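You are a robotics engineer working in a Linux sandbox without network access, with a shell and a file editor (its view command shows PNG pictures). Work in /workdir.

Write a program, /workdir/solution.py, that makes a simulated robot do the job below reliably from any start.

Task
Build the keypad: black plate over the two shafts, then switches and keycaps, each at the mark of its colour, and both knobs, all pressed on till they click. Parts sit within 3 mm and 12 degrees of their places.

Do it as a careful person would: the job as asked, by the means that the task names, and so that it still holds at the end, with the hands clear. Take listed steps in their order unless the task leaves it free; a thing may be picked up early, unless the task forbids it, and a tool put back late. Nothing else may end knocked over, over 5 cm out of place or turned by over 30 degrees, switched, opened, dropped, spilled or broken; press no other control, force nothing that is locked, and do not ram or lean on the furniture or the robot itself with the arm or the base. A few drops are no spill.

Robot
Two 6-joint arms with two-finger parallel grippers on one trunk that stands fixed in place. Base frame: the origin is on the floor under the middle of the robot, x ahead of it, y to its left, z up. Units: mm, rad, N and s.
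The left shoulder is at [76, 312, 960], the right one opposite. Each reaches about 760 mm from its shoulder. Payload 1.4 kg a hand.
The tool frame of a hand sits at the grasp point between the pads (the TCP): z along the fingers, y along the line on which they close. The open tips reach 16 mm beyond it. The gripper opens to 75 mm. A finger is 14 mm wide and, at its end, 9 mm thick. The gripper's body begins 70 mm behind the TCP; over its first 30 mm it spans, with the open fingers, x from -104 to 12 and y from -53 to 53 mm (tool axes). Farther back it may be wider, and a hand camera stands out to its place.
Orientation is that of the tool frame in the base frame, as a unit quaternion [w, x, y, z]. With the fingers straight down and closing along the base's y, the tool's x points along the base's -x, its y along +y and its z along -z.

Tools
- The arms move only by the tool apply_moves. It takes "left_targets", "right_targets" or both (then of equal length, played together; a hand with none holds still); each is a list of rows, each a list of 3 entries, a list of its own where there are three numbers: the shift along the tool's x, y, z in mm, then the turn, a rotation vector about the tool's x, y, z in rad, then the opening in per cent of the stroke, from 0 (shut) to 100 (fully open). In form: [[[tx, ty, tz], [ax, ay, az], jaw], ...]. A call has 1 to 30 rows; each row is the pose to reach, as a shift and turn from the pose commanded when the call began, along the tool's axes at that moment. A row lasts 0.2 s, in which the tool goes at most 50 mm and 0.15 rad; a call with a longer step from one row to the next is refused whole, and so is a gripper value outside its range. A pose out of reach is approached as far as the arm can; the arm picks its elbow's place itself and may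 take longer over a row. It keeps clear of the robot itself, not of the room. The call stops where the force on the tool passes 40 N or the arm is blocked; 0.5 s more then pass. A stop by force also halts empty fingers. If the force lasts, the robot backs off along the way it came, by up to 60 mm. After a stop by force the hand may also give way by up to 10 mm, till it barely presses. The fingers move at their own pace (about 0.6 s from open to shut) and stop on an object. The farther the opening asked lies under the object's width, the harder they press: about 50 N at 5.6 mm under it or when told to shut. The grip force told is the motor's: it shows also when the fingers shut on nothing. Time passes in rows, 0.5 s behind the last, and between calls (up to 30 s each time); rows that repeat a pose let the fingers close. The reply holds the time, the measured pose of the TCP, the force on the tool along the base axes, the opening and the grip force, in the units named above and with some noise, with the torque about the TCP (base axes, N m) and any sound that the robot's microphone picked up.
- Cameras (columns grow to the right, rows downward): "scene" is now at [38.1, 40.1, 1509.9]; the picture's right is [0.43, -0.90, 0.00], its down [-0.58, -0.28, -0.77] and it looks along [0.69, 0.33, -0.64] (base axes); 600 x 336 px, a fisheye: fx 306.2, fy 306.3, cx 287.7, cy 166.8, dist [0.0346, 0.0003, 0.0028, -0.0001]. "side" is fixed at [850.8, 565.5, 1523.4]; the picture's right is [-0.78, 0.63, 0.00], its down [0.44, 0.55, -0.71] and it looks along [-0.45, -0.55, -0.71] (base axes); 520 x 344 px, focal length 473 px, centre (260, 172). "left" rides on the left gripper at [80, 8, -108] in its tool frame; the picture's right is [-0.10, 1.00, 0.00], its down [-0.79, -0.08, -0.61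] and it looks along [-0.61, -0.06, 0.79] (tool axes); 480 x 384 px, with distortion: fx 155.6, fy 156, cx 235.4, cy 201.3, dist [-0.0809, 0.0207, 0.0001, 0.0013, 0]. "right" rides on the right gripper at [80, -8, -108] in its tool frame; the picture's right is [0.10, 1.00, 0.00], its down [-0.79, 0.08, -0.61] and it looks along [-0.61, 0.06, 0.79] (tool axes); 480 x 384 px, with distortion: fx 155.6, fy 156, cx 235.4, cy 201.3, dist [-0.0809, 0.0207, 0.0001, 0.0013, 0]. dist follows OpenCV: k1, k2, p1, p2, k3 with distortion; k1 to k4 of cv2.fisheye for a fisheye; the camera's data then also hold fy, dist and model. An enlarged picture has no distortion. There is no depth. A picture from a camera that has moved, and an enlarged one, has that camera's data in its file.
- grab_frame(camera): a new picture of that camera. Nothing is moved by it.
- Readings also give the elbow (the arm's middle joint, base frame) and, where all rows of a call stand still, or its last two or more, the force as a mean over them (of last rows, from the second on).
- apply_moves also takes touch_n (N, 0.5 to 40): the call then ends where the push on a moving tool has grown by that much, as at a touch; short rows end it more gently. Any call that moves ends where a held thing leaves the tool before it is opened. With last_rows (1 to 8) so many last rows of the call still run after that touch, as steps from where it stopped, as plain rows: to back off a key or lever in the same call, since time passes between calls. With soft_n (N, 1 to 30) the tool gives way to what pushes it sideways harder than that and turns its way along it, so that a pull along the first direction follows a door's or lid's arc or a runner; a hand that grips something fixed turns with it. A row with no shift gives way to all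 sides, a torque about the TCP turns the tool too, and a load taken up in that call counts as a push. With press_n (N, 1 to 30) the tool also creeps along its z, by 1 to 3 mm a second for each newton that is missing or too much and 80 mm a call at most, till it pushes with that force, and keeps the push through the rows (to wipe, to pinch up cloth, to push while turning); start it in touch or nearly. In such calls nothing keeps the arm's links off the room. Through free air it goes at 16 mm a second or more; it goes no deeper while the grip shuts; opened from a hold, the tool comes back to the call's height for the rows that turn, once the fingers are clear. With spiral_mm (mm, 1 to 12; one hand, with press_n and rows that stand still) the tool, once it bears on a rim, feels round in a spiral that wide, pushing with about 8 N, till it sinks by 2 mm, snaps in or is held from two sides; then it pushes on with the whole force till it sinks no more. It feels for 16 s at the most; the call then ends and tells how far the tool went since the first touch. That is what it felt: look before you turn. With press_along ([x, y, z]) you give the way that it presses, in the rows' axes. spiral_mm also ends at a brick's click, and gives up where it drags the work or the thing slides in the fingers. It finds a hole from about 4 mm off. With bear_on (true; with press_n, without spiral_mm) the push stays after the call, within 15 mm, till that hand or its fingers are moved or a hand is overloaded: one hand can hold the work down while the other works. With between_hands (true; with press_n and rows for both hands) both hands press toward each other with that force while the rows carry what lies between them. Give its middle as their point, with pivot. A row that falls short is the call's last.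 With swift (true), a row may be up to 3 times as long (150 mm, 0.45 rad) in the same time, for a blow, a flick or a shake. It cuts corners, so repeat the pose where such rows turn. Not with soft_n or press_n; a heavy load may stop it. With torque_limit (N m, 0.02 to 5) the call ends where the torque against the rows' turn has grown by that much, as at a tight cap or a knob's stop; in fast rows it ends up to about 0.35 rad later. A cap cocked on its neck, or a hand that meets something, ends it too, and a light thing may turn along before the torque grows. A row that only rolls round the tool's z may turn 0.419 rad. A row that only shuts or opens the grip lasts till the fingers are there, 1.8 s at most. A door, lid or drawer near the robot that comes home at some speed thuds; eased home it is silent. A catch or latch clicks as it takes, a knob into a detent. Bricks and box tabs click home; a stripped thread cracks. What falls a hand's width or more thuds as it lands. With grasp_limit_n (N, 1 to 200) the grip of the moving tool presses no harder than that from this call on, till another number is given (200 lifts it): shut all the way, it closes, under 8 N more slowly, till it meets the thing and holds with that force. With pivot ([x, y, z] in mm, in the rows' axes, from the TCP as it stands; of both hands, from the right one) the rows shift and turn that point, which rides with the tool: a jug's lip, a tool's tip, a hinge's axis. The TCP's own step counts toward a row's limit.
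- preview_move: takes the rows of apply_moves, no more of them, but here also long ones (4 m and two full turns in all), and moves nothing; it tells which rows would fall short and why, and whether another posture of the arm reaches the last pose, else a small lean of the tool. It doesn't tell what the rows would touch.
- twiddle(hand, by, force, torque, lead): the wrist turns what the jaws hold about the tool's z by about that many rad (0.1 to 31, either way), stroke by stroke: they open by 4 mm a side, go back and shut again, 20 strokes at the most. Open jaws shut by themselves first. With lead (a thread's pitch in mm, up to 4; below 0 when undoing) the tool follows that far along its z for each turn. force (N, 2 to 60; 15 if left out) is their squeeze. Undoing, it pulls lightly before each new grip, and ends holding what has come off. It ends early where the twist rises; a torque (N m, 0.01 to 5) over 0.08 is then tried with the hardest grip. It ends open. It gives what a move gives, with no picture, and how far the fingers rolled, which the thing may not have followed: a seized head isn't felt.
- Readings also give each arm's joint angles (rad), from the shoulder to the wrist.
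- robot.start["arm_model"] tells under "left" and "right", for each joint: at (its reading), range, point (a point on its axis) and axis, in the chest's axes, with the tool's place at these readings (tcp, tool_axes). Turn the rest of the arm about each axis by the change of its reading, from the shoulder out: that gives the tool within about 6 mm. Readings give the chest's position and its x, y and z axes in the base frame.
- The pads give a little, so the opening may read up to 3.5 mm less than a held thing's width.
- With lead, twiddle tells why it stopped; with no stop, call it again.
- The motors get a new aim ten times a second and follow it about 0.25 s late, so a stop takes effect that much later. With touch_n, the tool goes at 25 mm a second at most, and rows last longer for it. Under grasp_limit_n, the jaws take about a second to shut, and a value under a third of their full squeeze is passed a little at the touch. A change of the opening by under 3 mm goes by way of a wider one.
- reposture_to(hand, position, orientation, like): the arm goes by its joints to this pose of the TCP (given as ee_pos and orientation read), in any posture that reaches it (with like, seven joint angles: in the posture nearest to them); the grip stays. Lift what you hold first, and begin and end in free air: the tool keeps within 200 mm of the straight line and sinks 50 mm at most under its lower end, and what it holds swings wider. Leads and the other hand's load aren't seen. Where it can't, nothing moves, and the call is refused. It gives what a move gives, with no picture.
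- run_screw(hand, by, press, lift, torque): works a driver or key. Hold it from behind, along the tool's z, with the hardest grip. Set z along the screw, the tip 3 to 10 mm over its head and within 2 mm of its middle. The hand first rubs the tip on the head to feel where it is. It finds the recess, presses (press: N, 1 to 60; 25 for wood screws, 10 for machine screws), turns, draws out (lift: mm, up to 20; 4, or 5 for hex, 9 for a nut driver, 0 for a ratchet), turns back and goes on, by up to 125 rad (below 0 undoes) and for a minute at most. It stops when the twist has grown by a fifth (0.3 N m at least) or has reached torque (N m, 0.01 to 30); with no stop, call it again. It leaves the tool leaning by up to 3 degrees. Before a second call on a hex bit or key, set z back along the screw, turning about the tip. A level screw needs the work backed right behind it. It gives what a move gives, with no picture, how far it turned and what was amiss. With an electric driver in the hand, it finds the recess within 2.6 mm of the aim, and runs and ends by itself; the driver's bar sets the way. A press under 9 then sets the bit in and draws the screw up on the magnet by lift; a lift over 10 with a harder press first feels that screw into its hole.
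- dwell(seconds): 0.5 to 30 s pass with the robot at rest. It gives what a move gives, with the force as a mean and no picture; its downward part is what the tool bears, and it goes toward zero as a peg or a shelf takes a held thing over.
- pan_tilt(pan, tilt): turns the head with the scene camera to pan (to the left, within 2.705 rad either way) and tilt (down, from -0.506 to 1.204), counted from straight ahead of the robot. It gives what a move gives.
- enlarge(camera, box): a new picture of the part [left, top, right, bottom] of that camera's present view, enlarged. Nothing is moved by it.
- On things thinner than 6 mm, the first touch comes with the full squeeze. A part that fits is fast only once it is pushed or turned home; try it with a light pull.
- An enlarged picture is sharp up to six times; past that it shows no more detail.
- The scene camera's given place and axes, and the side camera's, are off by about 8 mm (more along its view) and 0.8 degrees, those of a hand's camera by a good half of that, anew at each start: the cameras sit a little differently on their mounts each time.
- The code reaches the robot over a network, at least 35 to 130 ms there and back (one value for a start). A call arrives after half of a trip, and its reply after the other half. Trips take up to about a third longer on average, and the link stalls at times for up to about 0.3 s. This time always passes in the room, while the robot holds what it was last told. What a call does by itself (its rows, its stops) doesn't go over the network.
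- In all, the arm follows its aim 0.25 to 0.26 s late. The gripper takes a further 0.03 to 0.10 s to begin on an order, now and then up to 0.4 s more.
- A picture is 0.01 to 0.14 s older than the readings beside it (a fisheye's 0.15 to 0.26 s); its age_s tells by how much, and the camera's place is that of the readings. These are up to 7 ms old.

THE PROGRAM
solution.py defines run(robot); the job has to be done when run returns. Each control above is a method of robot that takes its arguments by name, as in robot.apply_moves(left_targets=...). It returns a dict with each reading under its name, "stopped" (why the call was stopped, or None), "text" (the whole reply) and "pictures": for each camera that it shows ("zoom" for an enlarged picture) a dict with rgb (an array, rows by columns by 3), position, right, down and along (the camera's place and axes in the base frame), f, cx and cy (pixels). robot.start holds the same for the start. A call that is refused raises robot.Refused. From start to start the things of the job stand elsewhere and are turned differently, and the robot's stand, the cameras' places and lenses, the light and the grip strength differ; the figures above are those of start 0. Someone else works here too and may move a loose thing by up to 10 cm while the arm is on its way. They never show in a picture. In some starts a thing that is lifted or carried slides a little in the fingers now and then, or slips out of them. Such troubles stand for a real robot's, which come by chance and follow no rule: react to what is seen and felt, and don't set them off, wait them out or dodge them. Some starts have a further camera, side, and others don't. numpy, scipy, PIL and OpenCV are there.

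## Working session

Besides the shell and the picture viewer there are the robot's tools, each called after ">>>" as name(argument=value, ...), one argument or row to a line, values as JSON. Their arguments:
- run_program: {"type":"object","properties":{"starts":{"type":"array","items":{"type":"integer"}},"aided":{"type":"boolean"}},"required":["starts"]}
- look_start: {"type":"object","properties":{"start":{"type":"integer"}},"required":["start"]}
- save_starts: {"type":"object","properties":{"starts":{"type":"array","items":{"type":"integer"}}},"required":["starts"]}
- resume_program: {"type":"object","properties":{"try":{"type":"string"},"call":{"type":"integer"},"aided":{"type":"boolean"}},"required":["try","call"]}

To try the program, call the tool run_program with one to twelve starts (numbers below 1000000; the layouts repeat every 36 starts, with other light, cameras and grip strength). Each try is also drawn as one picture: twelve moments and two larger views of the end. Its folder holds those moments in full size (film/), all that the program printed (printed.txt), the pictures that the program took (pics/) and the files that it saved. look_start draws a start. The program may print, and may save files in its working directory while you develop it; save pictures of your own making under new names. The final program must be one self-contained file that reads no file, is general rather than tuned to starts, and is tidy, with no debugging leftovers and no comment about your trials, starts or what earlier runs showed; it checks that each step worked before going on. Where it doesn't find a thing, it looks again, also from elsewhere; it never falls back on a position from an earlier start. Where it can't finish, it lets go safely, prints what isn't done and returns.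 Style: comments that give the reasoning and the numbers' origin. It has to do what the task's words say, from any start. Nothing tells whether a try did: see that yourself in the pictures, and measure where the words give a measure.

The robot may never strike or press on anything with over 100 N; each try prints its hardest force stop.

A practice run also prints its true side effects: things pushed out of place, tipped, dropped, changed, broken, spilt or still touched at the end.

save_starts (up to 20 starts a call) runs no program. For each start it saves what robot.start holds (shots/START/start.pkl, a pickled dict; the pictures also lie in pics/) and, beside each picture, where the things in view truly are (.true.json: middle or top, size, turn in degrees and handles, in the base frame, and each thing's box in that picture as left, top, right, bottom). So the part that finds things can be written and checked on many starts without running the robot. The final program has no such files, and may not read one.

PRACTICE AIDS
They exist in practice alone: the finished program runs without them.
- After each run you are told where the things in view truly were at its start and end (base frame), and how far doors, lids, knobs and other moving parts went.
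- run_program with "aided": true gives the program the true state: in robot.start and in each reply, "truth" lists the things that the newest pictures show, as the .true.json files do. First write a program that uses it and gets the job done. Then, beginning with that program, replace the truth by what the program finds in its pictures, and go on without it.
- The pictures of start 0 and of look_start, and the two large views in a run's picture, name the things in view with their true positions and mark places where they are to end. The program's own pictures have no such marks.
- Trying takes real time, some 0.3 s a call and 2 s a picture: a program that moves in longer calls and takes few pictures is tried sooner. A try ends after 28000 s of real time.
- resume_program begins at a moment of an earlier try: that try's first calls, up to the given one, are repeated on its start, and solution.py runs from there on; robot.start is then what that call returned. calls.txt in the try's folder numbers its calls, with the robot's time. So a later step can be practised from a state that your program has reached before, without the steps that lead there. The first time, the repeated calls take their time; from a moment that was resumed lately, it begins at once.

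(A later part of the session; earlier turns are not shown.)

>>> run_program(
  starts=[182,183,184,185,186,187,197,200,1100,1102,1101,1105],
  aided=true,
)

```text
start 182: the program ran to its end; ended at 534 s after 418 calls; force stops 0; side effects: none; picture: runs/033_start182/film.png
truly, at the start (base frame, mm): keypad case middle [310.0, 396.0, 778.0], turned 103.0 degrees; black switch plate middle [188.0, 405.0, 774.0], turned -89.0 degrees; red key switch middle [326.0, 528.0, 771.0], turned 127.0 degrees; yellow key switch middle [259.0, 577.0, 771.0], turned -67.0 degrees; green key switch middle [188.0, 548.0, 771.0], turned 59.0 degrees; blue key switch middle [203.0, 610.0, 771.0], turned 63.0 degrees; red keycap middle [222.0, 279.0, 765.0], turned -79.0 degrees; yellow keycap middle [392.0, 305.0, 765.0], turned 125.0 degrees; green keycap middle [295.0, 150.0, 765.0], turned 62.0 degrees; blue keycap middle [246.0, 151.0, 765.0], turned -99.0 degrees; silver knob middle [358.0, 229.0, 768.0], turned -93.0 degrees; silver knob middle [449.0, 182.0, 768.0], turned 60.0 degrees; plate rest middle [188.0, 405.0, 766.0], turned -89.0 degrees; folded glasses middle [428.0, 420.0, 781.0], turned -86.0 degrees; power bank middle [515.0, 320.0, 772.0], turned -90.0 degrees; glasses case middle [480.0, 600.0, 780.0], turned -80.0 degrees
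truly, at the end (base frame, mm): keypad case middle [310.0, 396.0, 778.0], turned 103.0 degrees; black switch plate middle [303.0, 395.0, 782.0], turned -77.0 degrees; red key switch middle [312.0, 354.0, 788.0], turned 13.0 degrees; yellow key switch middle [306.0, 381.0, 788.0], turned -167.0 degrees; green key switch middle [300.0, 408.0, 788.0], turned 104.0 degrees; blue key switch middle [294.0, 436.0, 788.0], turned 103.0 degrees; red keycap middle [312.0, 354.0, 800.0], turned -77.0 degrees; yellow keycap middle [306.0, 381.0, 800.0], turned 13.0 degrees; green keycap middle [300.0, 408.0, 800.0], turned -77.0 degrees; blue keycap middle [294.0, 436.0, 800.0], turned 102.0 degrees; silver knob middle [320.0, 321.0, 793.0], turned -150.0 degrees; silver knob middle [286.0, 469.0, 793.0], turned 175.0 degrees; plate rest middle [188.0, 405.0, 766.0], turned -89.0 degrees; folded glasses middle [428.0, 420.0, 781.0], turned -86.0 degrees; green stylus middle [385.0, -300.0, 830.0], turned -90.0 degrees; glasses case middle [480.0, 600.0, 780.0], turned -80.0 degrees
The keypad is built.

start 183: the program ran to its end; ended at 647 s after 465 calls; force stops 0; side effects: none; picture: runs/033_start183/film.png
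truly, at the start (base frame, mm): keypad case middle [427.0, 67.0, 778.0], turned -87.0 degrees; black switch plate middle [291.0, 51.0, 774.0], turned -85.0 degrees; red key switch middle [344.0, 142.0, 771.0], turned 88.0 degrees; yellow key switch middle [445.0, 199.0, 771.0], turned 40.0 degrees; green key switch middle [319.0, 275.0, 771.0], turned 121.0 degrees; blue key switch middle [285.0, 204.0, 771.0], turned 35.0 degrees; red keycap middle [322.0, -87.0, 765.0], turned -130.0 degrees; yellow keycap middle [352.0, 43.0, 765.0], turned -90.0 degrees; green keycap middle [374.0, -137.0, 765.0], turned 15.0 degrees; blue keycap middle [555.0, -138.0, 765.0], turned -58.0 degrees; silver knob middle [492.0, -80.0, 768.0], turned 106.0 degrees; silver knob middle [409.0, -199.0, 768.0], turned 9.0 degrees; plate rest middle [291.0, 51.0, 766.0], turned -85.0 degrees; folded glasses middle [528.0, 70.0, 781.0], turned -86.0 degrees; glasses case middle [580.0, 250.0, 780.0], turned -80.0 degrees; power bank middle [615.0, -30.0, 772.0], turned -90.0 degrees
truly, at the end (base frame, mm): keypad case middle [427.0, 67.0, 778.0], turned -87.0 degrees; black switch plate middle [434.0, 67.0, 782.0], turned -87.0 degrees; red key switch middle [431.0, 109.0, 788.0], turned -177.0 degrees; yellow key switch middle [433.0, 81.0, 788.0], turned -87.0 degrees; green key switch middle [435.0, 53.0, 788.0], turned 4.0 degrees; blue key switch middle [436.0, 25.0, 788.0], turned -87.0 degrees; red keycap middle [431.0, 109.0, 800.0], turned -86.0 degrees; yellow keycap middle [433.0, 81.0, 800.0], turned -87.0 degrees; green keycap middle [435.0, 53.0, 800.0], turned 3.0 degrees; blue keycap middle [436.0, 25.0, 800.0], turned 3.0 degrees; silver knob middle [438.0, -9.0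, 793.0], turned -123.0 degrees; silver knob middle [429.0, 143.0, 793.0], turned 151.0 degrees; green stylus middle [485.0, -650.0, 830.0], turned -90.0 degrees
The keypad is built.

start 184: the program ran to its end; ended at 713 s after 490 calls; force stops 0; side effects: none; picture: runs/033_start184/film.png
truly, at the start (base frame, mm): keypad case middle [434.0, 49.0, 778.0], turned -96.0 degrees; black switch plate middle [297.0, 69.0, 774.0], turned -83.0 degrees; red key switch middle [376.0, 185.0, 771.0], turned 116.0 degrees; yellow key switch middle [399.0, 253.0, 771.0], turned -11.0 degrees; green key switch middle [303.0, 224.0, 771.0], turned -61.0 degrees; blue key switch middle [349.0, 250.0, 771.0], turned -86.0 degrees; red keycap middle [271.0, -53.0, 765.0], turned -70.0 degrees; yellow keycap middle [374.0, -86.0, 765.0], turned -99.0 degrees; green keycap middle [345.0, -166.0, 765.0], turned -159.0 degrees; blue keycap middle [519.0, -189.0, 765.0], turned -27.0 degrees; silver knob middle [394.0, -151.0, 768.0], turned -132.0 degrees; silver knob middle [506.0, -89.0, 768.0], turned -124.0 degrees; plate rest middle [297.0, 69.0, 766.0], turned -83.0 degrees; folded glasses middle [528.0, 70.0, 781.0], turned -86.0 degrees; glasses case middle [580.0, 250.0, 780.0], turned -80.0 degrees; round holder middle [485.0, -650.0, 780.0], turned -90.0 degrees
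truly, at the end (base frame, mm): keypad case middle [434.0, 49.0, 778.0], turned -96.0 degrees; black switch plate middle [441.0, 48.0, 782.0], turned -96.0 degrees; red key switch middle [445.0, 90.0, 788.0], turned 84.0 degrees; yellow key switch middle [442.0, 62.0, 788.0], turned 174.0 degrees; green key switch middle [439.0, 34.0, 788.0], turned 174.0 degrees; blue key switch middle [436.0, 7.0, 788.0], turned 173.0 degrees; red keycap middle [445.0, 90.0, 800.0], turned 173.0 degrees; yellow keycap middle [442.0, 62.0, 800.0], turned -96.0 degrees; green keycap middle [439.0, 34.0, 800.0], turned -96.0 degrees; blue keycap middle [436.0, 7.0, 800.0], turned 83.0 degrees; silver knob middle [449.0, 124.0, 793.0], turned -19.0 degrees; silver knob middle [432.0, -27.0, 793.0], turned 168.0 degrees; green stylus middle [485.0, -650.0, 830.0], turned -90.0 degrees
The keypad is built.

start 185: the program ran to its end; ended at 690 s after 478 calls; force stops 0; side effects: none; picture: runs/033_start185/film.png
truly, at the start (base frame, mm): keypad case middle [496.0, -26.0, 778.0], turned -134.0 degrees; black switch plate middle [378.0, 35.0, 774.0], turned -127.0 degrees; red key switch middle [513.0, 118.0, 771.0], turned -2.0 degrees; yellow key switch middle [585.0, 118.0, 771.0], turned 38.0 degrees; green key switch middle [446.0, 138.0, 771.0], turned 164.0 degrees; blue key switch middle [527.0, 165.0, 771.0], turned -155.0 degrees; red keycap middle [303.0, -112.0, 765.0], turned -51.0 degrees; yellow keycap middle [359.0, -79.0, 765.0], turned 120.0 degrees; green keycap middle [267.0, -181.0, 765.0], turned -112.0 degrees; blue keycap middle [370.0, -148.0, 765.0], turned 154.0 degrees; silver knob middle [397.0, -110.0, 768.0], turned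 -141.0 degrees; silver knob middle [419.0, -241.0, 768.0], turned -60.0 degrees; plate rest middle [378.0, 35.0, 766.0], turned -127.0 degrees; folded glasses middle [564.0, -112.0, 781.0], turned -131.0 degrees; power bank middle [555.0, -244.0, 772.0], turned -135.0 degrees; charging cord middle [500.0, -381.0, 762.0]
truly, at the end (base frame, mm): keypad case middle [496.0, -26.0, 778.0], turned -134.0 degrees; black switch plate middle [501.0, -31.0, 782.0], turned -134.0 degrees; red key switch middle [530.0, -1.0, 788.0], turned 45.0 degrees; yellow key switch middle [511.0, -21.0, 788.0], turned 45.0 degrees; green key switch middle [491.0, -41.0, 788.0], turned -135.0 degrees; blue key switch middle [472.0, -61.0, 788.0], turned 136.0 degrees; red keycap middle [530.0, -1.0, 800.0], turned -134.0 degrees; yellow keycap middle [511.0, -21.0, 800.0], turned 137.0 degrees; green keycap middle [491.0, -41.0, 800.0], turned -134.0 degrees; blue keycap middle [472.0, -61.0, 800.0], turned -133.0 degrees; silver knob middle [554.0, 23.0, 793.0], turned -135.0 degrees; silver knob middle [448.0, -86.0, 793.0], turned -40.0 degrees; green stylus middle [25.0, -590.0, 830.0], turned -135.0 degrees; round holder middle [25.0, -590.0, 780.0], turned -135.0 degrees; trackpad middle [233.0, -806.0, 768.0], slid to -0.0 (shut 0.0, open 1.0); left ctrl key middle [360.0, -751.0, 771.0], slid to -0.0 (shut 0.0, open 1.0)
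truly, parts that move: trackpad slides from 0 (shut) to 1 (open) mm: -0 at the start, -0 to -0 on the way, -0 at the end; left ctrl key slides from 0 (shut) to 1 (open) mm: -0 at the start, -0 to -0 on the way, -0 at the end; right alt key slides from 0 (shut) to 1 (open) mm: -0 at the start, -0 to -0 on the way, -0 at the end
The keypad is built.

start 186: the program ran to its end; ended at 944 s after 556 calls; force stops 0; side effects: none; picture: runs/033_start186/film.png
truly, at the start (base frame, mm): keypad case middle [510.0, 69.0, 778.0], turned -82.0 degrees; black switch plate middle [393.0, 59.0, 774.0], turned -107.0 degrees; red key switch middle [566.0, 200.0, 771.0], turned 35.0 degrees; yellow key switch middle [455.0, 225.0, 771.0], turned -37.0 degrees; green key switch middle [403.0, 194.0, 771.0], turned -41.0 degrees; blue key switch middle [366.0, 232.0, 771.0], turned -24.0 degrees; red keycap middle [373.0, -124.0, 765.0], turned -90.0 degrees; yellow keycap middle [363.0, -79.0, 765.0], turned -63.0 degrees; green keycap middle [532.0, -101.0, 765.0], turned -97.0 degrees; blue keycap middle [367.0, -228.0, 765.0], turned 169.0 degrees; silver knob middle [622.0, -122.0, 768.0], turned 2.0 degrees; silver knob middle [639.0, -181.0, 768.0], turned -5.0 degrees; plate rest middle [393.0, 59.0, 766.0], turned -107.0 degrees; folded glasses middle [628.0, 70.0, 781.0], turned -86.0 degrees; green stylus middle [585.0, -650.0, 830.0], turned -90.0 degrees; round holder middle [585.0, -650.0, 780.0], turned -90.0 degrees
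truly, at the end (base frame, mm): keypad case middle [510.0, 69.0, 778.0], turned -82.0 degrees; black switch plate middle [517.0, 70.0, 782.0], turned -82.0 degrees; red key switch middle [511.0, 111.0, 788.0], turned 8.0 degrees; yellow key switch middle [515.0, 84.0, 788.0], turned -172.0 degrees; green key switch middle [519.0, 56.0, 788.0], turned -171.0 degrees; blue key switch middle [523.0, 28.0, 788.0], turned -172.0 degrees; red keycap middle [511.0, 111.0, 800.0], turned -82.0 degrees; yellow keycap middle [515.0, 84.0, 800.0], turned -172.0 degrees; green keycap middle [519.0, 56.0, 800.0], turned -172.0 degrees; blue keycap middle [523.0, 28.0, 800.0], turned 7.0 degrees; silver knob middle [506.0, 145.0, 793.0], turned 82.0 degrees; silver knob middle [527.0, -5.0, 793.0], turned 58.0 degrees
The keypad is built.

start 187: the program ran to its end; ended at 881 s after 565 calls; force stops 0; side effects: none; picture: runs/033_start187/film.png
truly, at the start (base frame, mm): keypad case middle [490.0, 48.0, 778.0], turned -86.0 degrees; black switch plate middle [410.0, 50.0, 774.0], turned -90.0 degrees; red key switch middle [418.0, 195.0, 771.0], turned 90.0 degrees; yellow key switch middle [450.0, 243.0, 771.0], turned 48.0 degrees; green key switch middle [356.0, 154.0, 771.0], turned -35.0 degrees; blue key switch middle [408.0, 267.0, 771.0], turned -9.0 degrees; red keycap middle [385.0, -98.0, 765.0], turned 155.0 degrees; yellow keycap middle [362.0, -48.0, 765.0], turned -44.0 degrees; green keycap middle [436.0, -204.0, 765.0], turned -96.0 degrees; blue keycap middle [559.0, -206.0, 765.0], turned -159.0 degrees; silver knob middle [555.0, -104.0, 768.0], turned 15.0 degrees; silver knob middle [669.0, -138.0, 768.0], turned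 -114.0 degrees; plate rest middle [410.0, 50.0, 766.0], turned -90.0 degrees; folded glasses middle [628.0, 70.0, 781.0], turned -86.0 degrees; glasses case middle [680.0, 250.0, 780.0], turned -80.0 degrees
truly, at the end (base frame, mm): keypad case middle [490.0, 48.0, 778.0], turned -86.0 degrees; black switch plate middle [497.0, 49.0, 782.0], turned -87.0 degrees; red key switch middle [495.0, 91.0, 788.0], turned 92.0 degrees; yellow key switch middle [496.0, 63.0, 788.0], turned -87.0 degrees; green key switch middle [498.0, 35.0, 788.0], turned -177.0 degrees; blue key switch middle [500.0, 7.0, 788.0], turned -177.0 degrees; red keycap middle [495.0, 91.0, 800.0], turned -178.0 degrees; yellow keycap middle [496.0, 63.0, 800.0], turned 3.0 degrees; green keycap middle [498.0, 35.0, 800.0], turned -178.0 degrees; blue keycap middle [500.0, 7.0, 800.0], turned -86.0 degrees; silver knob middle [492.0, 125.0, 793.0], turned 46.0 degrees; silver knob middle [502.0, -27.0, 793.0], turned -53.0 degrees
Setback: the blue keycap was lost from sight.
The keypad is built.

start 197: the program ran to its end; ended at 676 s after 484 calls; force stops 0; side effects: none; picture: runs/033_start197/film.png
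truly, at the start (base frame, mm): keypad case middle [473.0, 0.0, 778.0], turned -90.0 degrees; black switch plate middle [336.0, -26.0, 774.0], turned -83.0 degrees; red key switch middle [390.0, 77.0, 771.0], turned 11.0 degrees; yellow key switch middle [540.0, 163.0, 771.0], turned 158.0 degrees; green key switch middle [505.0, 169.0, 771.0], turned -154.0 degrees; blue key switch middle [334.0, 109.0, 771.0], turned -74.0 degrees; red keycap middle [374.0, -153.0, 765.0], turned 179.0 degrees; yellow keycap middle [404.0, -105.0, 765.0], turned -12.0 degrees; green keycap middle [455.0, -196.0, 765.0], turned 22.0 degrees; blue keycap middle [465.0, -151.0, 765.0], turned 107.0 degrees; silver knob middle [515.0, -210.0, 768.0], turned -23.0 degrees; silver knob middle [536.0, -161.0, 768.0], turned -148.0 degrees; plate rest middle [336.0, -26.0, 766.0], turned -83.0 degrees; folded glasses middle [578.0, 20.0, 781.0], turned -86.0 degrees; glasses case middle [630.0, 200.0, 780.0], turned -80.0 degrees; green stylus middle [535.0, -700.0, 830.0], turned -90.0 degrees
truly, at the end (base frame, mm): keypad case middle [474.0, 0.0, 778.0], turned -90.0 degrees; black switch plate middle [481.0, 0.0, 782.0], turned -90.0 degrees; red key switch middle [480.0, 42.0, 788.0], turned 1.0 degrees; yellow key switch middle [481.0, 14.0, 788.0], turned 90.0 degrees; green key switch middle [481.0, -14.0, 788.0], turned -180.0 degrees; blue key switch middle [481.0, -42.0, 788.0], turned -180.0 degrees; red keycap middle [480.0, 42.0, 800.0], turned -89.0 degrees; yellow keycap middle [481.0, 14.0, 800.0], turned 90.0 degrees; green keycap middle [481.0, -14.0, 800.0], turned 91.0 degrees; blue keycap middle [481.0, -42.0, 800.0], turned -180.0 degrees; silver knob middle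 [480.0, 76.0, 793.0], turned 49.0 degrees; silver knob middle [481.0, -76.0, 793.0], turned 147.0 degrees
Setback: the left arm stopped: stopped in row 1 (left hand): the held thing left the tool; the commanded pose is now the measured one.
The keypad is built.

start 200: the program ran to its end; ended at 930 s after 594 calls; force stops 0; side effects: none; picture: runs/033_start200/film.png
truly, at the start (base frame, mm): keypad case middle [523.0, 50.0, 778.0], turned -90.0 degrees; black switch plate middle [373.0, 53.0, 774.0], turned -95.0 degrees; red key switch middle [597.0, 187.0, 771.0], turned -82.0 degrees; yellow key switch middle [452.0, 256.0, 771.0], turned 24.0 degrees; green key switch middle [411.0, 205.0, 771.0], turned -27.0 degrees; blue key switch middle [499.0, 216.0, 771.0], turned 8.0 degrees; red keycap middle [453.0, 53.0, 765.0], turned -29.0 degrees; yellow keycap middle [447.0, -48.0, 765.0], turned 135.0 degrees; green keycap middle [373.0, -119.0, 765.0], turned -91.0 degrees; blue keycap middle [402.0, -167.0, 765.0], turned 51.0 degrees; silver knob middle [530.0, -88.0, 768.0], turned 72.0 degrees; silver knob middle [585.0, -169.0, 768.0], turned -158.0 degrees; plate rest middle [373.0, 53.0, 766.0], turned -95.0 degrees; folded glasses middle [628.0, 70.0, 781.0], turned -86.0 degrees
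truly, at the end (base frame, mm): keypad case middle [505.0, 98.0, 778.0], turned -96.0 degrees; black switch plate middle [512.0, 97.0, 782.0], turned 84.0 degrees; red key switch middle [516.0, 139.0, 788.0], turned -5.0 degrees; yellow key switch middle [514.0, 111.0, 788.0], turned 85.0 degrees; green key switch middle [511.0, 83.0, 788.0], turned 175.0 degrees; blue key switch middle [508.0, 55.0, 788.0], turned -5.0 degrees; red keycap middle [516.0, 139.0, 800.0], turned 83.0 degrees; yellow keycap middle [514.0, 111.0, 800.0], turned -97.0 degrees; green keycap middle [511.0, 83.0, 800.0], turned -95.0 degrees; blue keycap middle [508.0, 55.0, 800.0], turned -6.0 degrees; silver knob middle [520.0, 173.0, 793.0], turned 128.0 degrees; silver knob middle [504.0, 22.0, 793.0], turned -80.0 degrees
Setback: the left arm's views of the case do not agree.
Setback: the right arm's views of the case do not agree.
The keypad is built.

start 1100: the program ran to its end; ended at 775 s after 364 calls; force stops 0; side effects: none; picture: runs/033_start1100/film.png
truly, at the start (base frame, mm): keypad case middle [523.0, 50.0, 778.0], turned -90.0 degrees; black switch plate middle [373.0, 53.0, 774.0], turned -95.0 degrees; red key switch middle [597.0, 187.0, 771.0], turned -82.0 degrees; yellow key switch middle [452.0, 256.0, 771.0], turned 24.0 degrees; green key switch middle [411.0, 205.0, 771.0], turned -27.0 degrees; blue key switch middle [499.0, 216.0, 771.0], turned 8.0 degrees; red keycap middle [453.0, 53.0, 765.0], turned -29.0 degrees; yellow keycap middle [447.0, -48.0, 765.0], turned 135.0 degrees; green keycap middle [373.0, -119.0, 765.0], turned -91.0 degrees; blue keycap middle [402.0, -167.0, 765.0], turned 51.0 degrees; silver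 knob middle [530.0, -88.0, 768.0], turned 72.0 degrees; silver knob middle [585.0, -169.0, 768.0], turned -158.0 degrees; plate rest middle [373.0, 53.0, 766.0], turned -95.0 degrees; folded glasses middle [628.0, 70.0, 781.0], turned -86.0 degrees; glasses case middle [680.0, 250.0, 780.0], turned -80.0 degrees
truly, at the end (base frame, mm): keypad case middle [523.0, 50.0, 778.0], turned -90.0 degrees; black switch plate middle [366.0, 56.0, 774.0], turned -95.0 degrees; red key switch middle [597.0, 187.0, 771.0], turned -82.0 degrees; yellow key switch middle [452.0, 256.0, 771.0], turned 24.0 degrees; green key switch middle [417.0, 303.0, 771.0], turned -20.0 degrees; blue key switch middle [499.0, 216.0, 771.0], turned 8.0 degrees; red keycap middle [455.0, 53.0, 765.0], turned -29.0 degrees; yellow keycap middle [447.0, -48.0, 765.0], turned 135.0 degrees; green keycap middle [358.0, -87.0, 765.0], turned 7.0 degrees; blue keycap middle [418.0, 207.0, 765.0], turned -15.0 degrees; silver knob middle [440.0, 153.0, 771.0], turned -6.0 degrees; silver knob middle [585.0, -169.0, 768.0], turned -158.0 degrees
Setback: the knob was lost from sight.
Setback: the knob was lost from sight.
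Setback: the knob is not where it was seen.
Setback: the knob is nowhere to be seen.
Setback: the green switch was lost from sight.
Not done: plate, red switch, yellow switch, green switch, blue switch, red keycap, yellow keycap, green keycap, blue keycap, knob, knob.

start 1102: the program crashed; ended at 58 s after 33 calls; force stops 0; side effects: none; picture: runs/033_start1102/film.png
truly, at the start (base frame, mm): keypad case middle [519.0, 65.0, 778.0], turned -99.0 degrees; black switch plate middle [398.0, 64.0, 774.0], turned -113.0 degrees; red key switch middle [479.0, 222.0, 771.0], turned -135.0 degrees; yellow key switch middle [562.0, 192.0, 771.0], turned 75.0 degrees; green key switch middle [420.0, 196.0, 771.0], turned -96.0 degrees; blue key switch middle [520.0, 245.0, 771.0], turned -73.0 degrees; red keycap middle [370.0, -135.0, 765.0], turned 128.0 degrees; yellow keycap middle [386.0, -56.0, 765.0], turned -61.0 degrees; green keycap middle [483.0, -148.0, 765.0], turned -101.0 degrees; blue keycap middle [442.0, -202.0, 765.0], turned -128.0 degrees; silver knob middle [593.0, -89.0, 768.0], turned 128.0 degrees; silver knob middle [530.0, -200.0, 768.0], turned 155.0 degrees; plate rest middle [398.0, 64.0, 766.0], turned -113.0 degrees; folded glasses middle [628.0, 70.0, 781.0], turned -86.0 degrees; green stylus middle [585.0, -650.0, 830.0], turned -90.0 degrees; round holder middle [585.0, -650.0, 780.0], turned -90.0 degrees
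truly, at the end (base frame, mm): keypad case middle [532.0, 2.0, 778.0], turned -99.0 degrees; black switch plate middle [398.0, 64.0, 774.0], turned -113.0 degrees; red key switch middle [479.0, 222.0, 771.0], turned -135.0 degrees; yellow key switch middle [562.0, 192.0, 771.0], turned 75.0 degrees; green key switch middle [420.0, 196.0, 771.0], turned -96.0 degrees; blue key switch middle [520.0, 245.0, 771.0], turned -73.0 degrees; red keycap middle [370.0, -135.0, 765.0], turned 128.0 degrees; yellow keycap middle [386.0, -56.0, 765.0], turned -61.0 degrees; green keycap middle [483.0, -148.0, 765.0], turned -101.0 degrees; blue keycap middle [442.0, -202.0, 765.0], turned -128.0 degrees; silver knob middle [593.0, -89.0, 768.0], turned 128.0 degrees; silver knob middle [530.0, -200.0, 768.0], turned 155.0 degrees; folded glasses middle [628.0, 70.0, 781.0], turned -86.0 degrees; plate rest middle [398.0, 64.0, 766.0], turned -113.0 degrees; power bank middle [715.0, -30.0, 772.0], turned -90.0 degrees; glasses case middle [680.0, 250.0, 780.0], turned -80.0 degrees
Traceback (most recent call last):
  File "solution.py", line 2106, in run
    b=Builder(robot); b.begin(); P=b.bench.parts
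                      ~~~~~~~^^
  File "solution.py", line 1476, in begin
    self.calibrate(min(self.arms, key=lambda arm: np.linalg.norm(arm.root - seen[:3, 3])), 15)
    ~~~~~~~~~~~~~~^^^^^^^^^^^^^^^^^^^^^^^^^^^^^^^^^^^^^^^^^^^^^^^^^^^^^^^^^^^^^^^^^^^^^^^^^^^^
  File "solution.py", line 1569, in calibrate
    raise Setback(f"the {arm.hand} arm's views of the case do not agree")
<run_path>.Setback: the left arm's views of the case do not agree

start 1101: the program ran to its end; ended at 2083 s after 1168 calls; force stops 0; side effects: none; picture: runs/033_start1101/film.png
truly, at the start (base frame, mm): keypad case middle [473.0, 10.0, 778.0], turned -137.0 degrees; black switch plate middle [373.0, 119.0, 774.0], turned -128.0 degrees; red key switch middle [473.0, 124.0, 771.0], turned 25.0 degrees; yellow key switch middle [485.0, 183.0, 771.0], turned 146.0 degrees; green key switch middle [538.0, 188.0, 771.0], turned -92.0 degrees; blue key switch middle [450.0, 228.0, 771.0], turned -125.0 degrees; red keycap middle [232.0, -13.0, 765.0], turned 13.0 degrees; yellow keycap middle [317.0, -71.0, 765.0], turned 130.0 degrees; green keycap middle [276.0, -148.0, 765.0], turned -24.0 degrees; blue keycap middle [260.0, -229.0, 765.0], turned 168.0 degrees; silver knob middle [393.0, -149.0, 768.0], turned 86.0 degrees; silver knob middle [342.0, -225.0, 768.0], turned -146.0 degrees; folded glasses middle [529.0, -76.0, 781.0], turned -131.0 degrees; power bank middle [520.0, -208.0, 772.0], turned -135.0 degrees; plate rest middle [373.0, 119.0, 766.0], turned -128.0 degrees; charging cord middle [465.0, -345.0, 762.0]
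truly, at the end (base frame, mm): keypad case middle [473.0, 10.0, 778.0], turned -137.0 degrees; black switch plate middle [478.0, 5.0, 782.0], turned 43.0 degrees; red key switch middle [509.0, 34.0, 788.0], turned 43.0 degrees; yellow key switch middle [488.0, 15.0, 788.0], turned -137.0 degrees; green key switch middle [468.0, -4.0, 788.0], turned -136.0 degrees; blue key switch middle [448.0, -24.0, 788.0], turned 44.0 degrees; red keycap middle [523.0, 43.0, 793.0], turned -54.0 degrees; yellow keycap middle [488.0, 15.0, 800.0], turned -47.0 degrees; green keycap middle [468.0, -4.0, 800.0], turned 133.0 degrees; blue keycap middle [448.0, -24.0, 800.0], turned 134.0 degrees; silver knob middle [423.0, -47.0, 793.0], turned 66.0 degrees; silver knob middle [533.0, 57.0, 793.0], turned -50.0 degrees; green stylus middle [-10.0, -555.0, 830.0], turned -135.0 degrees; round holder middle [-10.0, -555.0, 780.0], turned -135.0 degrees; trackpad middle [198.0, -771.0, 768.0], slid to -0.0 (shut 0.0, open 1.0); left ctrl key middle [325.0, -716.0, 771.0], slid to -0.0 (shut 0.0, open 1.0)
truly, parts that move: trackpad slides from 0 (shut) to 1 (open) mm: -0 at the start, -0 to -0 on the way, -0 at the end; space bar slides from 0 (shut) to 1 (open) mm: -0 at the start, -0 to -0 on the way, -0 at the end; left ctrl key slides from 0 (shut) to 1 (open) mm: -0 at the start, -0 to -0 on the way, -0 at the end; fn key slides from 0 (shut) to 1 (open) mm: -0 at the start, -0 to -0 on the way, -0 at the end; letter c key slides from 0 (shut) to 1 (open) mm: -0 at the start, -0 to -0 on the way, -0 at the end
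Setback: dropped on purpose.
Setback: the plate is not where it was seen.
Setback: dropped on purpose.
Setback: dropped on purpose.
Setback: dropped on purpose.
Setback: dropped on purpose.
Setback: dropped on purpose.
Setback: the red keycap is not in its place.
Setback: the red keycap is not where it was seen.
Setback: the red keycap is not where it was seen.
Setback: the red keycap is not where it was seen.
Setback: the red keycap is nowhere to be seen.
Setback: dropped on purpose.
Setback: dropped on purpose.
Setback: no hand can set the red keycap upright.
Setback: the red keycap is nowhere to be seen.
Setback: the red keycap is not where it was seen.
Setback: the red keycap is nowhere to be seen.
Setback: the red keycap is nowhere to be seen.
Setback: the red keycap is nowhere to be seen.
Setback: the red keycap is nowhere to be seen.
Not done: red keycap.

start 1105: the program ran to its end; ended at 1367 s after 817 calls; force stops 0; side effects: none; picture: runs/033_start1105/film.png
truly, at the start (base frame, mm): keypad case middle [527.0, 52.0, 778.0], turned -79.0 degrees; black switch plate middle [407.0, 93.0, 774.0], turned -93.0 degrees; red key switch middle [565.0, 256.0, 771.0], turned -106.0 degrees; yellow key switch middle [475.0, 193.0, 771.0], turned 69.0 degrees; green key switch middle [351.0, 86.0, 771.0], turned 52.0 degrees; blue key switch middle [468.0, 243.0, 771.0], turned -121.0 degrees; red keycap middle [375.0, -101.0, 765.0], turned -111.0 degrees; yellow keycap middle [416.0, -38.0, 765.0], turned -63.0 degrees; green keycap middle [442.0, -160.0, 765.0], turned -76.0 degrees; blue keycap middle [601.0, -184.0, 765.0], turned -167.0 degrees; silver knob middle [645.0, -40.0, 768.0], turned -150.0 degrees; silver knob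 middle [593.0, -104.0, 768.0], turned 69.0 degrees; plate rest middle [407.0, 93.0, 766.0], turned -93.0 degrees; folded glasses middle [628.0, 70.0, 781.0], turned -86.0 degrees; glasses case middle [680.0, 250.0, 780.0], turned -80.0 degrees
truly, at the end (base frame, mm): keypad case middle [527.0, 52.0, 778.0], turned -79.0 degrees; black switch plate middle [534.0, 53.0, 782.0], turned -79.0 degrees; red key switch middle [526.0, 94.0, 788.0], turned -80.0 degrees; yellow key switch middle [531.0, 67.0, 788.0], turned 11.0 degrees; green key switch middle [536.0, 39.0, 788.0], turned 11.0 degrees; blue key switch middle [542.0, 12.0, 788.0], turned -170.0 degrees; red keycap middle [526.0, 94.0, 800.0], turned -79.0 degrees; yellow keycap middle [531.0, 67.0, 800.0], turned -170.0 degrees; green keycap middle [536.0, 39.0, 800.0], turned 99.0 degrees; blue keycap middle [542.0, 12.0, 800.0], turned -169.0 degrees; silver knob middle [548.0, -22.0, 793.0], turned -132.0 degrees; silver knob middle [520.0, 128.0, 793.0], turned -57.0 degrees
Setback: dropped on purpose.
Setback: dropped on purpose.
Setback: dropped on purpose.
Setback: dropped on purpose.
Setback: dropped on purpose.
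Setback: dropped on purpose.
Setback: dropped on purpose.
Setback: dropped on purpose.
The keypad is built.
```

```bash
cd /workdir; for s in 200 1102; do echo == $s; grep -E "^case|SETBACK|zeroing|offsets|displace|tips|misfit" runs/033_start$s/log.txt | cut -c1-200 | head -32; done; sed -n 215,310p src/d_arm.py
```

```text
== 200
tips [ 0.78  1.19 -2.73] [-0.04 -0.02  0.22] 1.0 1
case [533.27  44.85 783.61] [  0.49  -1.62 -90.86] 1.0 2 
case [527.29  50.78 780.23] [  0.33  -0.36 -89.94] 0.99 3 
case [526.15  47.12 779.78] [ -0.65  -0.13 -90.13] 1.0 4 
case [526.27  51.94 782.05] [  0.1    0.28 -89.39] 1.0 5 
case [529.17  53.3  779.81] [  0.69  -1.65 -88.06] 0.05 6 
case lost [515.84  86.49 781.81] [  0.27  -0.09 -92.4 ]
case lost [510.16  97.2  781.41] [  0.31  -0.43 -95.07]
case [510.15  97.24 781.35] [  0.2   -0.33 -95.08] 1.0 7 
case [512.22  64.62 821.48] [-19.8   -0.22 -88.45] 0.1 8 
case lost [503.3   97.12 817.14] [  0.31   0.02 -94.85]
case lost [504.07  97.04 817.62] [  0.35  -0.05 -94.85]
case [504.13  97.   817.59] [  0.32  -0.03 -94.85] 1.0 9 
SETBACK the left arm's views of the case do not agree
tips [ 0.08  0.03 -0.09] [-0.03 -0.01 -0.01] 0.97 10
case [515.58  93.5  782.29] [  0.69  -1.51 -96.83] 1.0 11 
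case [509.34  97.97 780.11] [  0.47  -0.27 -96.13] 0.99 12 
case [508.53  94.75 778.99] [ -0.45  -0.21 -96.19] 1.0 13 
case [507.4   98.63 781.67] [  0.03   0.3  -95.46] 1.0 14 
case [509.71  97.42 781.92] [  0.19  -0.28 -95.15] 1.0 15 
case [507.65  95.76 782.03] [  0.28  -0.23 -95.21] 0.99 16 
zeroing [ 6.77 -1.53 -0.86] gains [0.97 1.   1.  ] known [ 10.77   6.24 -10.31]
displace [ 6.77 -1.53 -0.86] [514.61  95.84 781.08]
case [513.41  95.54 781.05] [ -0.55  -0.1  -95.61] 0.92 21 
case [513.2   95.47 781.25] [ -0.42  -0.07 -95.69] 0.96 23 
case [512.93  95.16 781.13] [ -0.45  -0.07 -95.71] 0.95 24 
case [512.83  95.07 781.51] [ -0.37  -0.16 -95.69] 0.98 25 
case [512.71  95.31 780.7 ] [ -0.47  -0.08 -95.59] 0.99 26 
case [514.01  94.12 781.18] [  0.04  -0.07 -95.87] 0.99 27 
case [513.97  94.47 781.94] [  0.08  -0.06 -95.78] 0.98 29 
case [512.07  94.38 781.36] [ -0.26  -0.   -95.91] 1.0 36 
case [512.12  94.11 781.3 ] [ -0.24   0.05 -95.93] 1.0 38 
== 1102
tips [1.25 4.78 4.56] [-0.03  0.02  0.23] 1.0 1
case [524.2   58.76 781.07] [ -3.45  -2.57 -97.38] 1.0 2 
case [531.74  76.4  779.75] [ 11.59 -13.38 -99.14] 0.42 3 
case lost [532.12  51.17 782.22] [  0.41  -0.25 -99.87]
case lost [540.87  12.17 782.15] [  0.57  -0.36 -99.15]
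case [541.02  11.89 781.74] [  0.4   -0.12 -99.11] 1.0 4 
case [527.05  47.87 742.24] [   5.13    4.66 -105.5 ] 0.06 5 
case lost [539.97  -8.86 746.99] [  -2.26   -1.77 -104.21]
case lost [540.02  -7.86 748.38] [  -2.17   -1.59 -104.09]
case [540.09  -9.02 746.82] [  -2.24   -1.75 -104.21] 1.0 6 
case [543.72  18.42 785.93] [  1.31  -0.77 -97.99] 1.0 7 
case [538.32  17.   778.56] [  0.21   0.09 -97.7 ] 0.99 8 
case [537.75  15.84 772.73] [  0.34   0.04 -97.73] 0.98 9 
        aim = self.forward(joints - force * levers / self.STIFFNESS)
        if hop:
            top = self.within_reach(shift(z=hop) @ goal, 4)
            lead = [*straight(self.aimed, top, 15), top, *straight(top, goal, 3)]
        else:
            lead = straight(self.pose, goal, 3) if self.aim is None else [self.aimed]
        self.follow([*lead, *straight(lead[-1], aim, 4), aim], pressing=True)

    def feel(self, goal):
        """Lowers the hand to a touch near goal: till it pushes clearly, or pushes a little and
        5 mm more bring it no lower. Gives its pose there; the links bend by 0.15 mm a newton."""
        for depth in range(4, 35, 5):
            before = self.pose[2, 3]
            self.press(shift(z=-depth) @ goal, 0.5)
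            if self.push > 8 or depth > 4 and self.push > 3.5 and self.pose[2, 3] > before - 1:
                touch = shift(z=0.15 * self.push) @ self.pose
                self.ease()
                return touch
        raise Setback(f"the {self.hand} hand finds nothing under it")

    def ease(self):
        """Takes the push back without moving: a sideways pull of a few N levers a keycap off."""
        self.line(shift(z=-1) @ self.pose, 8)

    def swing(self, start, goal):
        """Poses from start to goal by even turns of the joints, which stay in range that way.
        Where that would dip under the straight line, they are raised to it."""
        first, last = self.solve(self.as_read(start))[0], self.solve(self.as_read(goal))[0]
        for count in range(2, 90):
            poses = []
            for part in np.linspace(0, 1, count + 1):
                eased = part - 0.5 * np.sin(2 * np.pi * part) / (2 * np.pi)
                pose = self.forward(first + eased * (last - first) + self.offsets)
                pose[2, 3] = max(pose[2, 3], start[2, 3] + eased * (goal[2, 3] - start[2, 3]))
                poses.append(self.within_reach(pose, 4))
            poses[0], poses[-1] = start, goal
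            steps = np.array([to_vector(inverse(a) @ b) for a, b in zip(poses, poses[1:])])
            # A row may go 50 mm and 0.15 rad.
            if np.linalg.norm(steps[:, 3:], axis=1).max() < 44 and np.linalg.norm(steps[:, :3], axis=1).max() < 0.135:
                return poses[1:]
        return straight(start, goal, 40)

    def allowed(self, pose, jaw):
        """Whether the robot lets the hand come down to a pose; it keeps it off its own body."""
        if box_distance(pose[:3, 3], *BEAM) > 110:
            return True
        top = self.over(pose, max(0, self.root[2] - pose[2, 3]))
        steps = [to_vector(inverse(self.read) @ self.as_read(row)) for row in [*self.swing(self.pose, top)[:-1][::4], top, pose]]
        reply = self.call(self.robot.preview_move, **self.rows(steps, jaw))
        log("  allowed?", pose[:3, 3], reply["text"][:200])  # DBG
        return "body" not in reply["text"] and "no clear posture" not in reply["text"]

    def grip(self, jaw):
        """Moves the fingers alone. The least shift in the rows would jolt the joints."""
        self.jaw = float(np.clip(jaw, 0, self.STROKE))
        self.send([np.zeros(6)] * 4)

    def look(self, points):
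        """A view from the hand's camera that holds these points."""
        local = carry(inverse(self.pose @ self.mount), points)
        picture = self.call(self.robot.enlarge, camera=self.hand, box=box_round(self.lens, local))["pictures"]["zoom"]
        # The arm has gone on settling since its last reply.
        self.read = self.frame @ camera_pose(picture) @ inverse(self.given_mount)
        return View(picture, self.pose @ self.mount, self.gains)

    def fingers(self):
        return finger_shape(self.opening), self.pose

    def see_fingertips(self):
        """The camera's place on the gripper as the open fingertips show it: (share, mount)."""
        view = self.look(carry(self.pose, box_corners((2, -55, -19), (8, 55, 18))))
        tips, share = track(finger_shape(self.STROKE), self.pose, [view], [],
                            (0.002, 0.002, 0.008, 6, 6, 6), (9, 5, 2, 1, 0.6))
        log("tips", pv(inverse(self.pose) @ tips), share, sketch(view, finger_shape(75), tips, sc=1))  # DBG
        return share, inverse(tips) @ view.pose

    def fit_offsets(self, sights, known, doubt):
        """Fits the joints' offsets to sights of the case: (read pose, case in the camera's frame).
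        Gives the case's pose, a small turn for the camera's mount, and the worst miss in mm."""
        def misses(x):
            case, tweak = upright(x[6:9], x[9]), from_vector(np.r_[x[10:], 0, 0, 0])
            return np.array([to_vector(inverse(case) @ self.offset(read, x[:6]) @ tweak @ self.mount @ seen)
                             for read, seen in sights])

        def oddness(x):
            return (x + np.r_[np.zeros(6), self.zeroing(x[:6]), np.zeros(4)] - expected) / spread

        # A sight is good to 0.3 degrees and, as the arm bends, to 1.5 mm. The shoulder and elbow
        # read within a degree, the wrist within three, and the mount is turned by half a degree.
        expected = np.r_[np.zeros(6), known[:3, 3], yaw_of(known), 0, 0, 0]
        spread = np.r_[0.01, 0.015, 0.015, 0.05, 0.05, 0.05, doubt, doubt, doubt, doubt / 500, 0.008, 0.008, 0.008]
        x = least_squares(lambda x: np.r_[(misses(x) / np.repeat((0.005, 1.5), 3)).ravel(), oddness(x)],
                          expected, x_scale=spread).x
        self.offsets = x[:6]
        log("cal", x[:6] / DEG, x[6:9], x[9] / DEG, x[10:] / DEG, abs(misses(x)[:, 3:]).max(), abs(misses(x)[:, :3]).max() / DEG)  # DBG
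        return upright(x[6:9], x[9]), from_vector(np.r_[x[10:], 0, 0, 0]), abs(misses(x)[:, 3:]).max()
```

```bash
cd /workdir && awk '/DROPPED red keycap/{f=1} f' runs/033_start1101/log.txt | grep -E "SETBACK|^plan|spot|felt|slid|TOUCH|ON|CHECK|heard|MISS|part red|held0" | cut -c1-230 | head -44
```

```text
SETBACK dropped on purpose
plan yellow keycap left 28.0 1.32 seat 0.94 [-14.    0.   14.5] [  0.   0. 180.] -3.98 0.0
spot yellow keycap [321.43 -71.85 761.47] [ 0.39  0.73 41.89] off [0.3  0.34 3.65] [0.73] 0.0 114  T[317, -71, 765]t0
  felt 760.42 seen 761.47 bench 760.06
held0 [ 5.86  0.02 16.52] [   0.08 -151.95    0.34]
SETBACK dropped on purpose
plan green keycap left 22.0 0.89 seat 0.74 [14.   0.  14.5] [  0.   0. 180.] -3.08 0.0
spot green keycap [ 278.83 -153.44  756.66] [-0.51  0.68 66.36] off [-1.01 -4.48 -3.24] [0.97] 0.0 118  T[276, -148, 765]t0
  felt 761.01 seen 756.66 bench 760.06
held0 [ 4.63  0.03 17.12] [   0.07 -158.28    0.39]
SETBACK dropped on purpose
plan blue keycap right 15.0 1.07 seat 1.06 [42.   0.  14.5] [  0.   0. 180.] -2.05 0.0
spot blue keycap [ 260.54 -228.63  755.6 ] [ 1.16 -0.6  77.67] off [-4.45  2.01 -1.81] [0.77] 0.0 123  T[260, -229, 765]t0
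  felt 759.92 seen 755.6 bench 760.06
held0 [ 4.24  0.01 17.69] [   0.01 -164.99    0.09]
  MISS blue keycap [-2.01  0.12  2.2 ] [-0.47  1.06 -0.4 ]
  MISS blue keycap [-0.43  2.61  0.6 ] [0.19 0.13 0.32]
  MISS blue keycap [0.43 0.23 6.74] [ 0.17 -0.28  0.31]
  MISS blue keycap [0.25 0.22 6.51] [ 0.22 -0.29  0.22]
  TOUCH blue keycap [-0.24 -0.42  1.47] [-0.08 -0.16 -0.16]
  call right 9 at [447.53 -25.87 810.67] F [-2.2 -2.2 10.9] 17.3 t=730.4 {'heard': 'snap'}     miss [15.9  13.16 31.89] [ 0.93 -5.35 -0.15]
  ON2 blue keycap [-0.41 -0.43  0.4 ] [-0.06 -0.07 -0.3 ] True
  CHECK blue keycap [0.37 0.49 0.42] [-0.49  1.58  0.58] 0.85 False 0 T[448, -24, 800]t0
plan red keycap right 22.0 0.94 seat 0.79 [-42.    0.   14.5] [  0.   0. 180.] -3.08 0.0
spot red keycap [292.89  20.12 758.96] [  1.32  -0.27 105.19] off [-2.35  5.62 -0.9 ] [0.76] 0.0 138  T[292, 17, 765]t0
part red keycap [292.39  19.17 760.27] [  0.41  -0.19 105.91] moved [0.12 0.78 0.21] [ 0.08 -0.38  0.71] 0.71 139 
part red keycap [292.28  19.83 759.97] [  0.11   0.05 105.9 ] moved [ 0.78  0.71 -0.09] [ 0.09 -0.05  0.71] 0.78 140 
  felt 761.92 seen 758.96 bench 760.06
part red keycap [293.47  17.22 761.76] [ -0.16  -0.3  105.37] moved [-0.51  0.32 -0.17] [-0.29 -0.05  0.17] 0.77 141 
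part red keycap [293.56  16.22 761.71] [ -0.08  -0.41 105.68] moved [-1.5   0.5  -0.21] [-0.32 -0.16  0.48] 0.78 142 
held0 [ 5.82  0.   16.36] [   0.   -157.88    0.  ]
part red keycap [512.97  34.85 812.  ] [-0.24  1.28 42.51] moved [ 0.83  0.02 -0.27] [ 0.18  1.07 -0.19] 0.9 144 
  MISS red keycap [-1.43 -0.16  0.15] [ 0.04  0.61 -0.44]
  MISS red keycap [-0.81 -1.45  2.16] [-0.28  0.26 -0.04]
  MISS red keycap [ 0.61 -1.07  8.23] [-0.   -0.38  0.04]
  MISS red keycap [-0.   -1.4   4.51] [-0.09 -0.3  -0.03]
  call right 9 at [513.26  33.64 815.21] F [-3.8 -2.9  2.8] 17.2 t=773.6 {'heard': 'snap'}     miss [ 7.85  5.86 18.39] [ 0.43 -2.69 -0.06]
  ON red keycap [ 2.81 -1.5   3.63] [-0.13 -0.71 -0.01]
part red keycap [513.27  31.73 798.63] [   1.61    2.   -136.63] moved [0.82 2.69 3.02] [-0.99  1.69  0.24] 0.24 152 
  CHECK red keycap [0.82 2.69 3.02] [-0.99  1.69  0.24] 0.24 True 0 T[523, 43, 794]t33
plan press red keycap left 22.0 329.68
part red keycap [510.78  34.16 789.09] [   0.37    1.5  -135.93] moved [-0.36 -0.7  -5.2 ] [-0.9   0.65  0.47] 0.34 154 
  CHECK red keycap [-0.36 -0.7  -5.2 ] [-0.9   0.65  0.47] 0.34 True 0 T[523, 43, 794]t33
SETBACK the red keycap is not in its place
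```

```bash
cd /workdir && grep -nE "heard|HEARD|CHECK|DROPPED|SETBACK" runs/033_start1101/log.txt | sed -E 's/ +miss.*//' | cut -c1-170 | head -48; grep -n -B12 -A8 "t=773.6" runs/033_start1101/log.txt | cut -c1-200
```

```text
94:DROPPED plate
95:SETBACK dropped on purpose
115:SETBACK the plate is not where it was seen
173:  CHECK plate [ 0.13  0.16 -0.2 ] [-0.78 -0.04 -0.17] 0.89 False 0 T[478, 5, 782]t0
181:  CHECK plate [ 0.12  0.09 -0.11] [-0.9  -0.04 -0.18] 0.89 False 0 T[478, 5, 782]t0
197:DROPPED red switch
198:SETBACK dropped on purpose
226:DROPPED yellow switch
227:SETBACK dropped on purpose
281:  call left 17 at [468.01  -2.38 801.65] F [ 0.8 -1.1  3.5] 14.2 t=383.1 {'heard': 'snap'}
289:  CHECK green switch [ 0.04 -0.4   0.14] [-0.2  -0.08  0.31] 1.0 False 0 T[468, -5, 788]t0
343:  call left 16 at [449.28 -24.2  801.05] F [-0.1  1.6  4.2] 14.2 t=439.1 {'heard': 'snap'}
351:  CHECK blue switch [-0.03 -0.19 -0.5 ] [-0.31  0.1   0.54] 0.97 False 0 T[447, -24, 788]t0
385:  call left 17 at [507.92  36.19 800.56] F [ 0.3 -0.5  0.9] 14.1 t=471.5 {'heard': 'snap'}
393:  CHECK red switch [ 0.12 -0.32  0.02] [-0.23  0.06 -0.16] 0.99 False 0 T[509, 34, 788]t0
434:  call left 11 at [487.02  11.74 801.56] F [ 6.1 -5.4  3.2] 14.2 t=506.9 {'heard': 'snap'}
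442:  CHECK yellow switch [ 0.58  0.14 -0.21] [-0.45 -0.51 -0.33] 1.0 False 0 T[488, 15, 788]t0
469:DROPPED red keycap
470:SETBACK dropped on purpose
500:DROPPED yellow keycap
501:SETBACK dropped on purpose
534:DROPPED green keycap
535:SETBACK dropped on purpose
589:  call right 9 at [447.53 -25.87 810.67] F [-2.2 -2.2 10.9] 17.3 t=730.4 {'heard': 'snap'}
597:  CHECK blue keycap [0.37 0.49 0.42] [-0.49  1.58  0.58] 0.85 False 0 T[448, -24, 800]t0
640:  call right 9 at [513.26  33.64 815.21] F [-3.8 -2.9  2.8] 17.2 t=773.6 {'heard': 'snap'}
648:  CHECK red keycap [0.82 2.69 3.02] [-0.99  1.69  0.24] 0.24 True 0 T[523, 43, 794]t33
656:  CHECK red keycap [-0.36 -0.7  -5.2 ] [-0.9   0.65  0.47] 0.34 True 0 T[523, 43, 794]t33
657:SETBACK the red keycap is not in its place
709:  call left 10 at [487.75  13.09 810.33] F [ 3.  -3.5  9.6] 17.0 t=873.0 {'heard': 'snap'}
717:  CHECK yellow keycap [0.27 0.22 0.12] [-0.07 -0.45 -0.6 ] 1.0 False 0 T[488, 15, 800]t0
768:  call left 10 at [469.23  -4.73 810.19] F [ 2.6 -1.3 10.9] 17.1 t=928.2 {'heard': 'snap'}
776:  CHECK green keycap [-0.27 -0.06  0.27] [ 0.83 -0.59 -0.17] 0.86 False 0 T[468, -5, 800]t0
782:SETBACK the red keycap is not where it was seen
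794:SETBACK the red keycap is not where it was seen
806:SETBACK the red keycap is not where it was seen
834:SETBACK the red keycap is nowhere to be seen
863:DROPPED knob
864:SETBACK dropped on purpose
895:DROPPED knob
896:SETBACK dropped on purpose
1014:  call left 10 at [532.07  56.47 807.49] F [ 1.7 -0.7  9.8] 20.6 t=1290.8 {'heard': 'snap'}
1022:  CHECK knob [ 0.35 -0.02 -0.17] [0.25 0.07 0.  ] 0.8 False 0 T[389, -143, 771]t90 T[342, -225, 768]t0 T[359, -199, 826]t1 T[533, 57, 793]t0
1119:  call left 9 at [426.25 -41.86 806.89] F [-2.6  2.1  8.8] 20.3 t=1451.8 {'heard': 'snap'}
1127:  CHECK knob [ 0.92  0.   -2.16] [-0.61  2.28  0.02] 0.72 False 0 T[386, -144, 844]t89 T[342, -225, 768]t0 T[359, -199, 826]t1 T[533, 57, 793]t0 T[276, 1, 833]t0 T[4
1159:SETBACK no hand can set the red keycap upright
1185:SETBACK the red keycap is nowhere to be seen
1217:SETBACK the red keycap is not where it was seen
628-  call right 3 at [511.26  30.66 817.42] F [ 3.5  3.5 -0.1] 17.2 t=766.8      miss [-0.87 -1.34 -5.97] [0.18 0.45 0.48]
629-case [482.55   4.28 780.97] [   0.16   -0.13 -137.06] 1.0 146 
630-  MISS red keycap [-1.43 -0.16  0.15] [ 0.04  0.61 -0.44]
631-  call right 2 at [512.26  30.37 819.26] F [ 1.9  1.4 -0.4] 17.2 t=768.0      miss [ 0.27 -1.55 -0.28] [0.15 0.22 0.02]
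632-case [482.51   4.26 780.75] [   0.05   -0.03 -137.07] 1.0 147 
633-  MISS red keycap [-0.81 -1.45  2.16] [-0.28  0.26 -0.04]
634-  call right 3 at [512.72  31.43 825.61] F [3.4 2.4 0.1] 17.2 t=769.4      miss [ 0.69 -0.46  1.98] [ 0.03 -0.56 -0.07]
635-case [482.49   4.5  780.96] [   0.09   -0.04 -137.05] 1.0 148 
636-  MISS red keycap [ 0.61 -1.07  8.23] [-0.   -0.38  0.04]
637-  call right 3 at [512.    31.98 821.74] F [3.2 1.9 0.2] 17.2 t=770.9      miss [-0.   -0.15  2.35] [ 0.08 -0.38 -0.06]
638-case [481.61   5.18 780.72] [   0.12   -0.09 -136.91] 1.0 149 
639-  MISS red keycap [-0.   -1.4   4.51] [-0.09 -0.3  -0.03]
640:  call right 9 at [513.26  33.64 815.21] F [-3.8 -2.9  2.8] 17.2 t=773.6 {'heard': 'snap'}     miss [ 7.85  5.86 18.39] [ 0.43 -2.69 -0.06]
641-case [480.94   5.37 779.57] [  -0.1    -0.04 -136.9 ] 1.0 150 
642-  ON red keycap [ 2.81 -1.5   3.63] [-0.13 -0.71 -0.01]
643-  call right 4 at [514.37  33.68 816.77] F [-2.3 -1.3 -0.3] 17.2 t=775.2      miss [ 1.   -0.17  2.96] [ 0.1  -0.17  0.21]
644-  call right 4 at [514.87  34.19 816.74] F [-1.6 -0.5 -0.4] 22.4 t=776.6 
645-  call right 5 at [514.09  34.3  845.13] F [-0.5 -0.5 -0.1] 22.4 t=778.2      miss [-0.74  0.17 -6.73] [0.01 0.65 0.09]
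646-case [481.38   5.56 781.08] [   0.05    0.02 -136.89] 0.99 151 
647-part red keycap [513.27  31.73 798.63] [   1.61    2.   -136.63] moved [0.82 2.69 3.02] [-0.99  1.69  0.24] 0.24 152 
648-  CHECK red keycap [0.82 2.69 3.02] [-0.99  1.69  0.24] 0.24 True 0 T[523, 43, 794]t33
```

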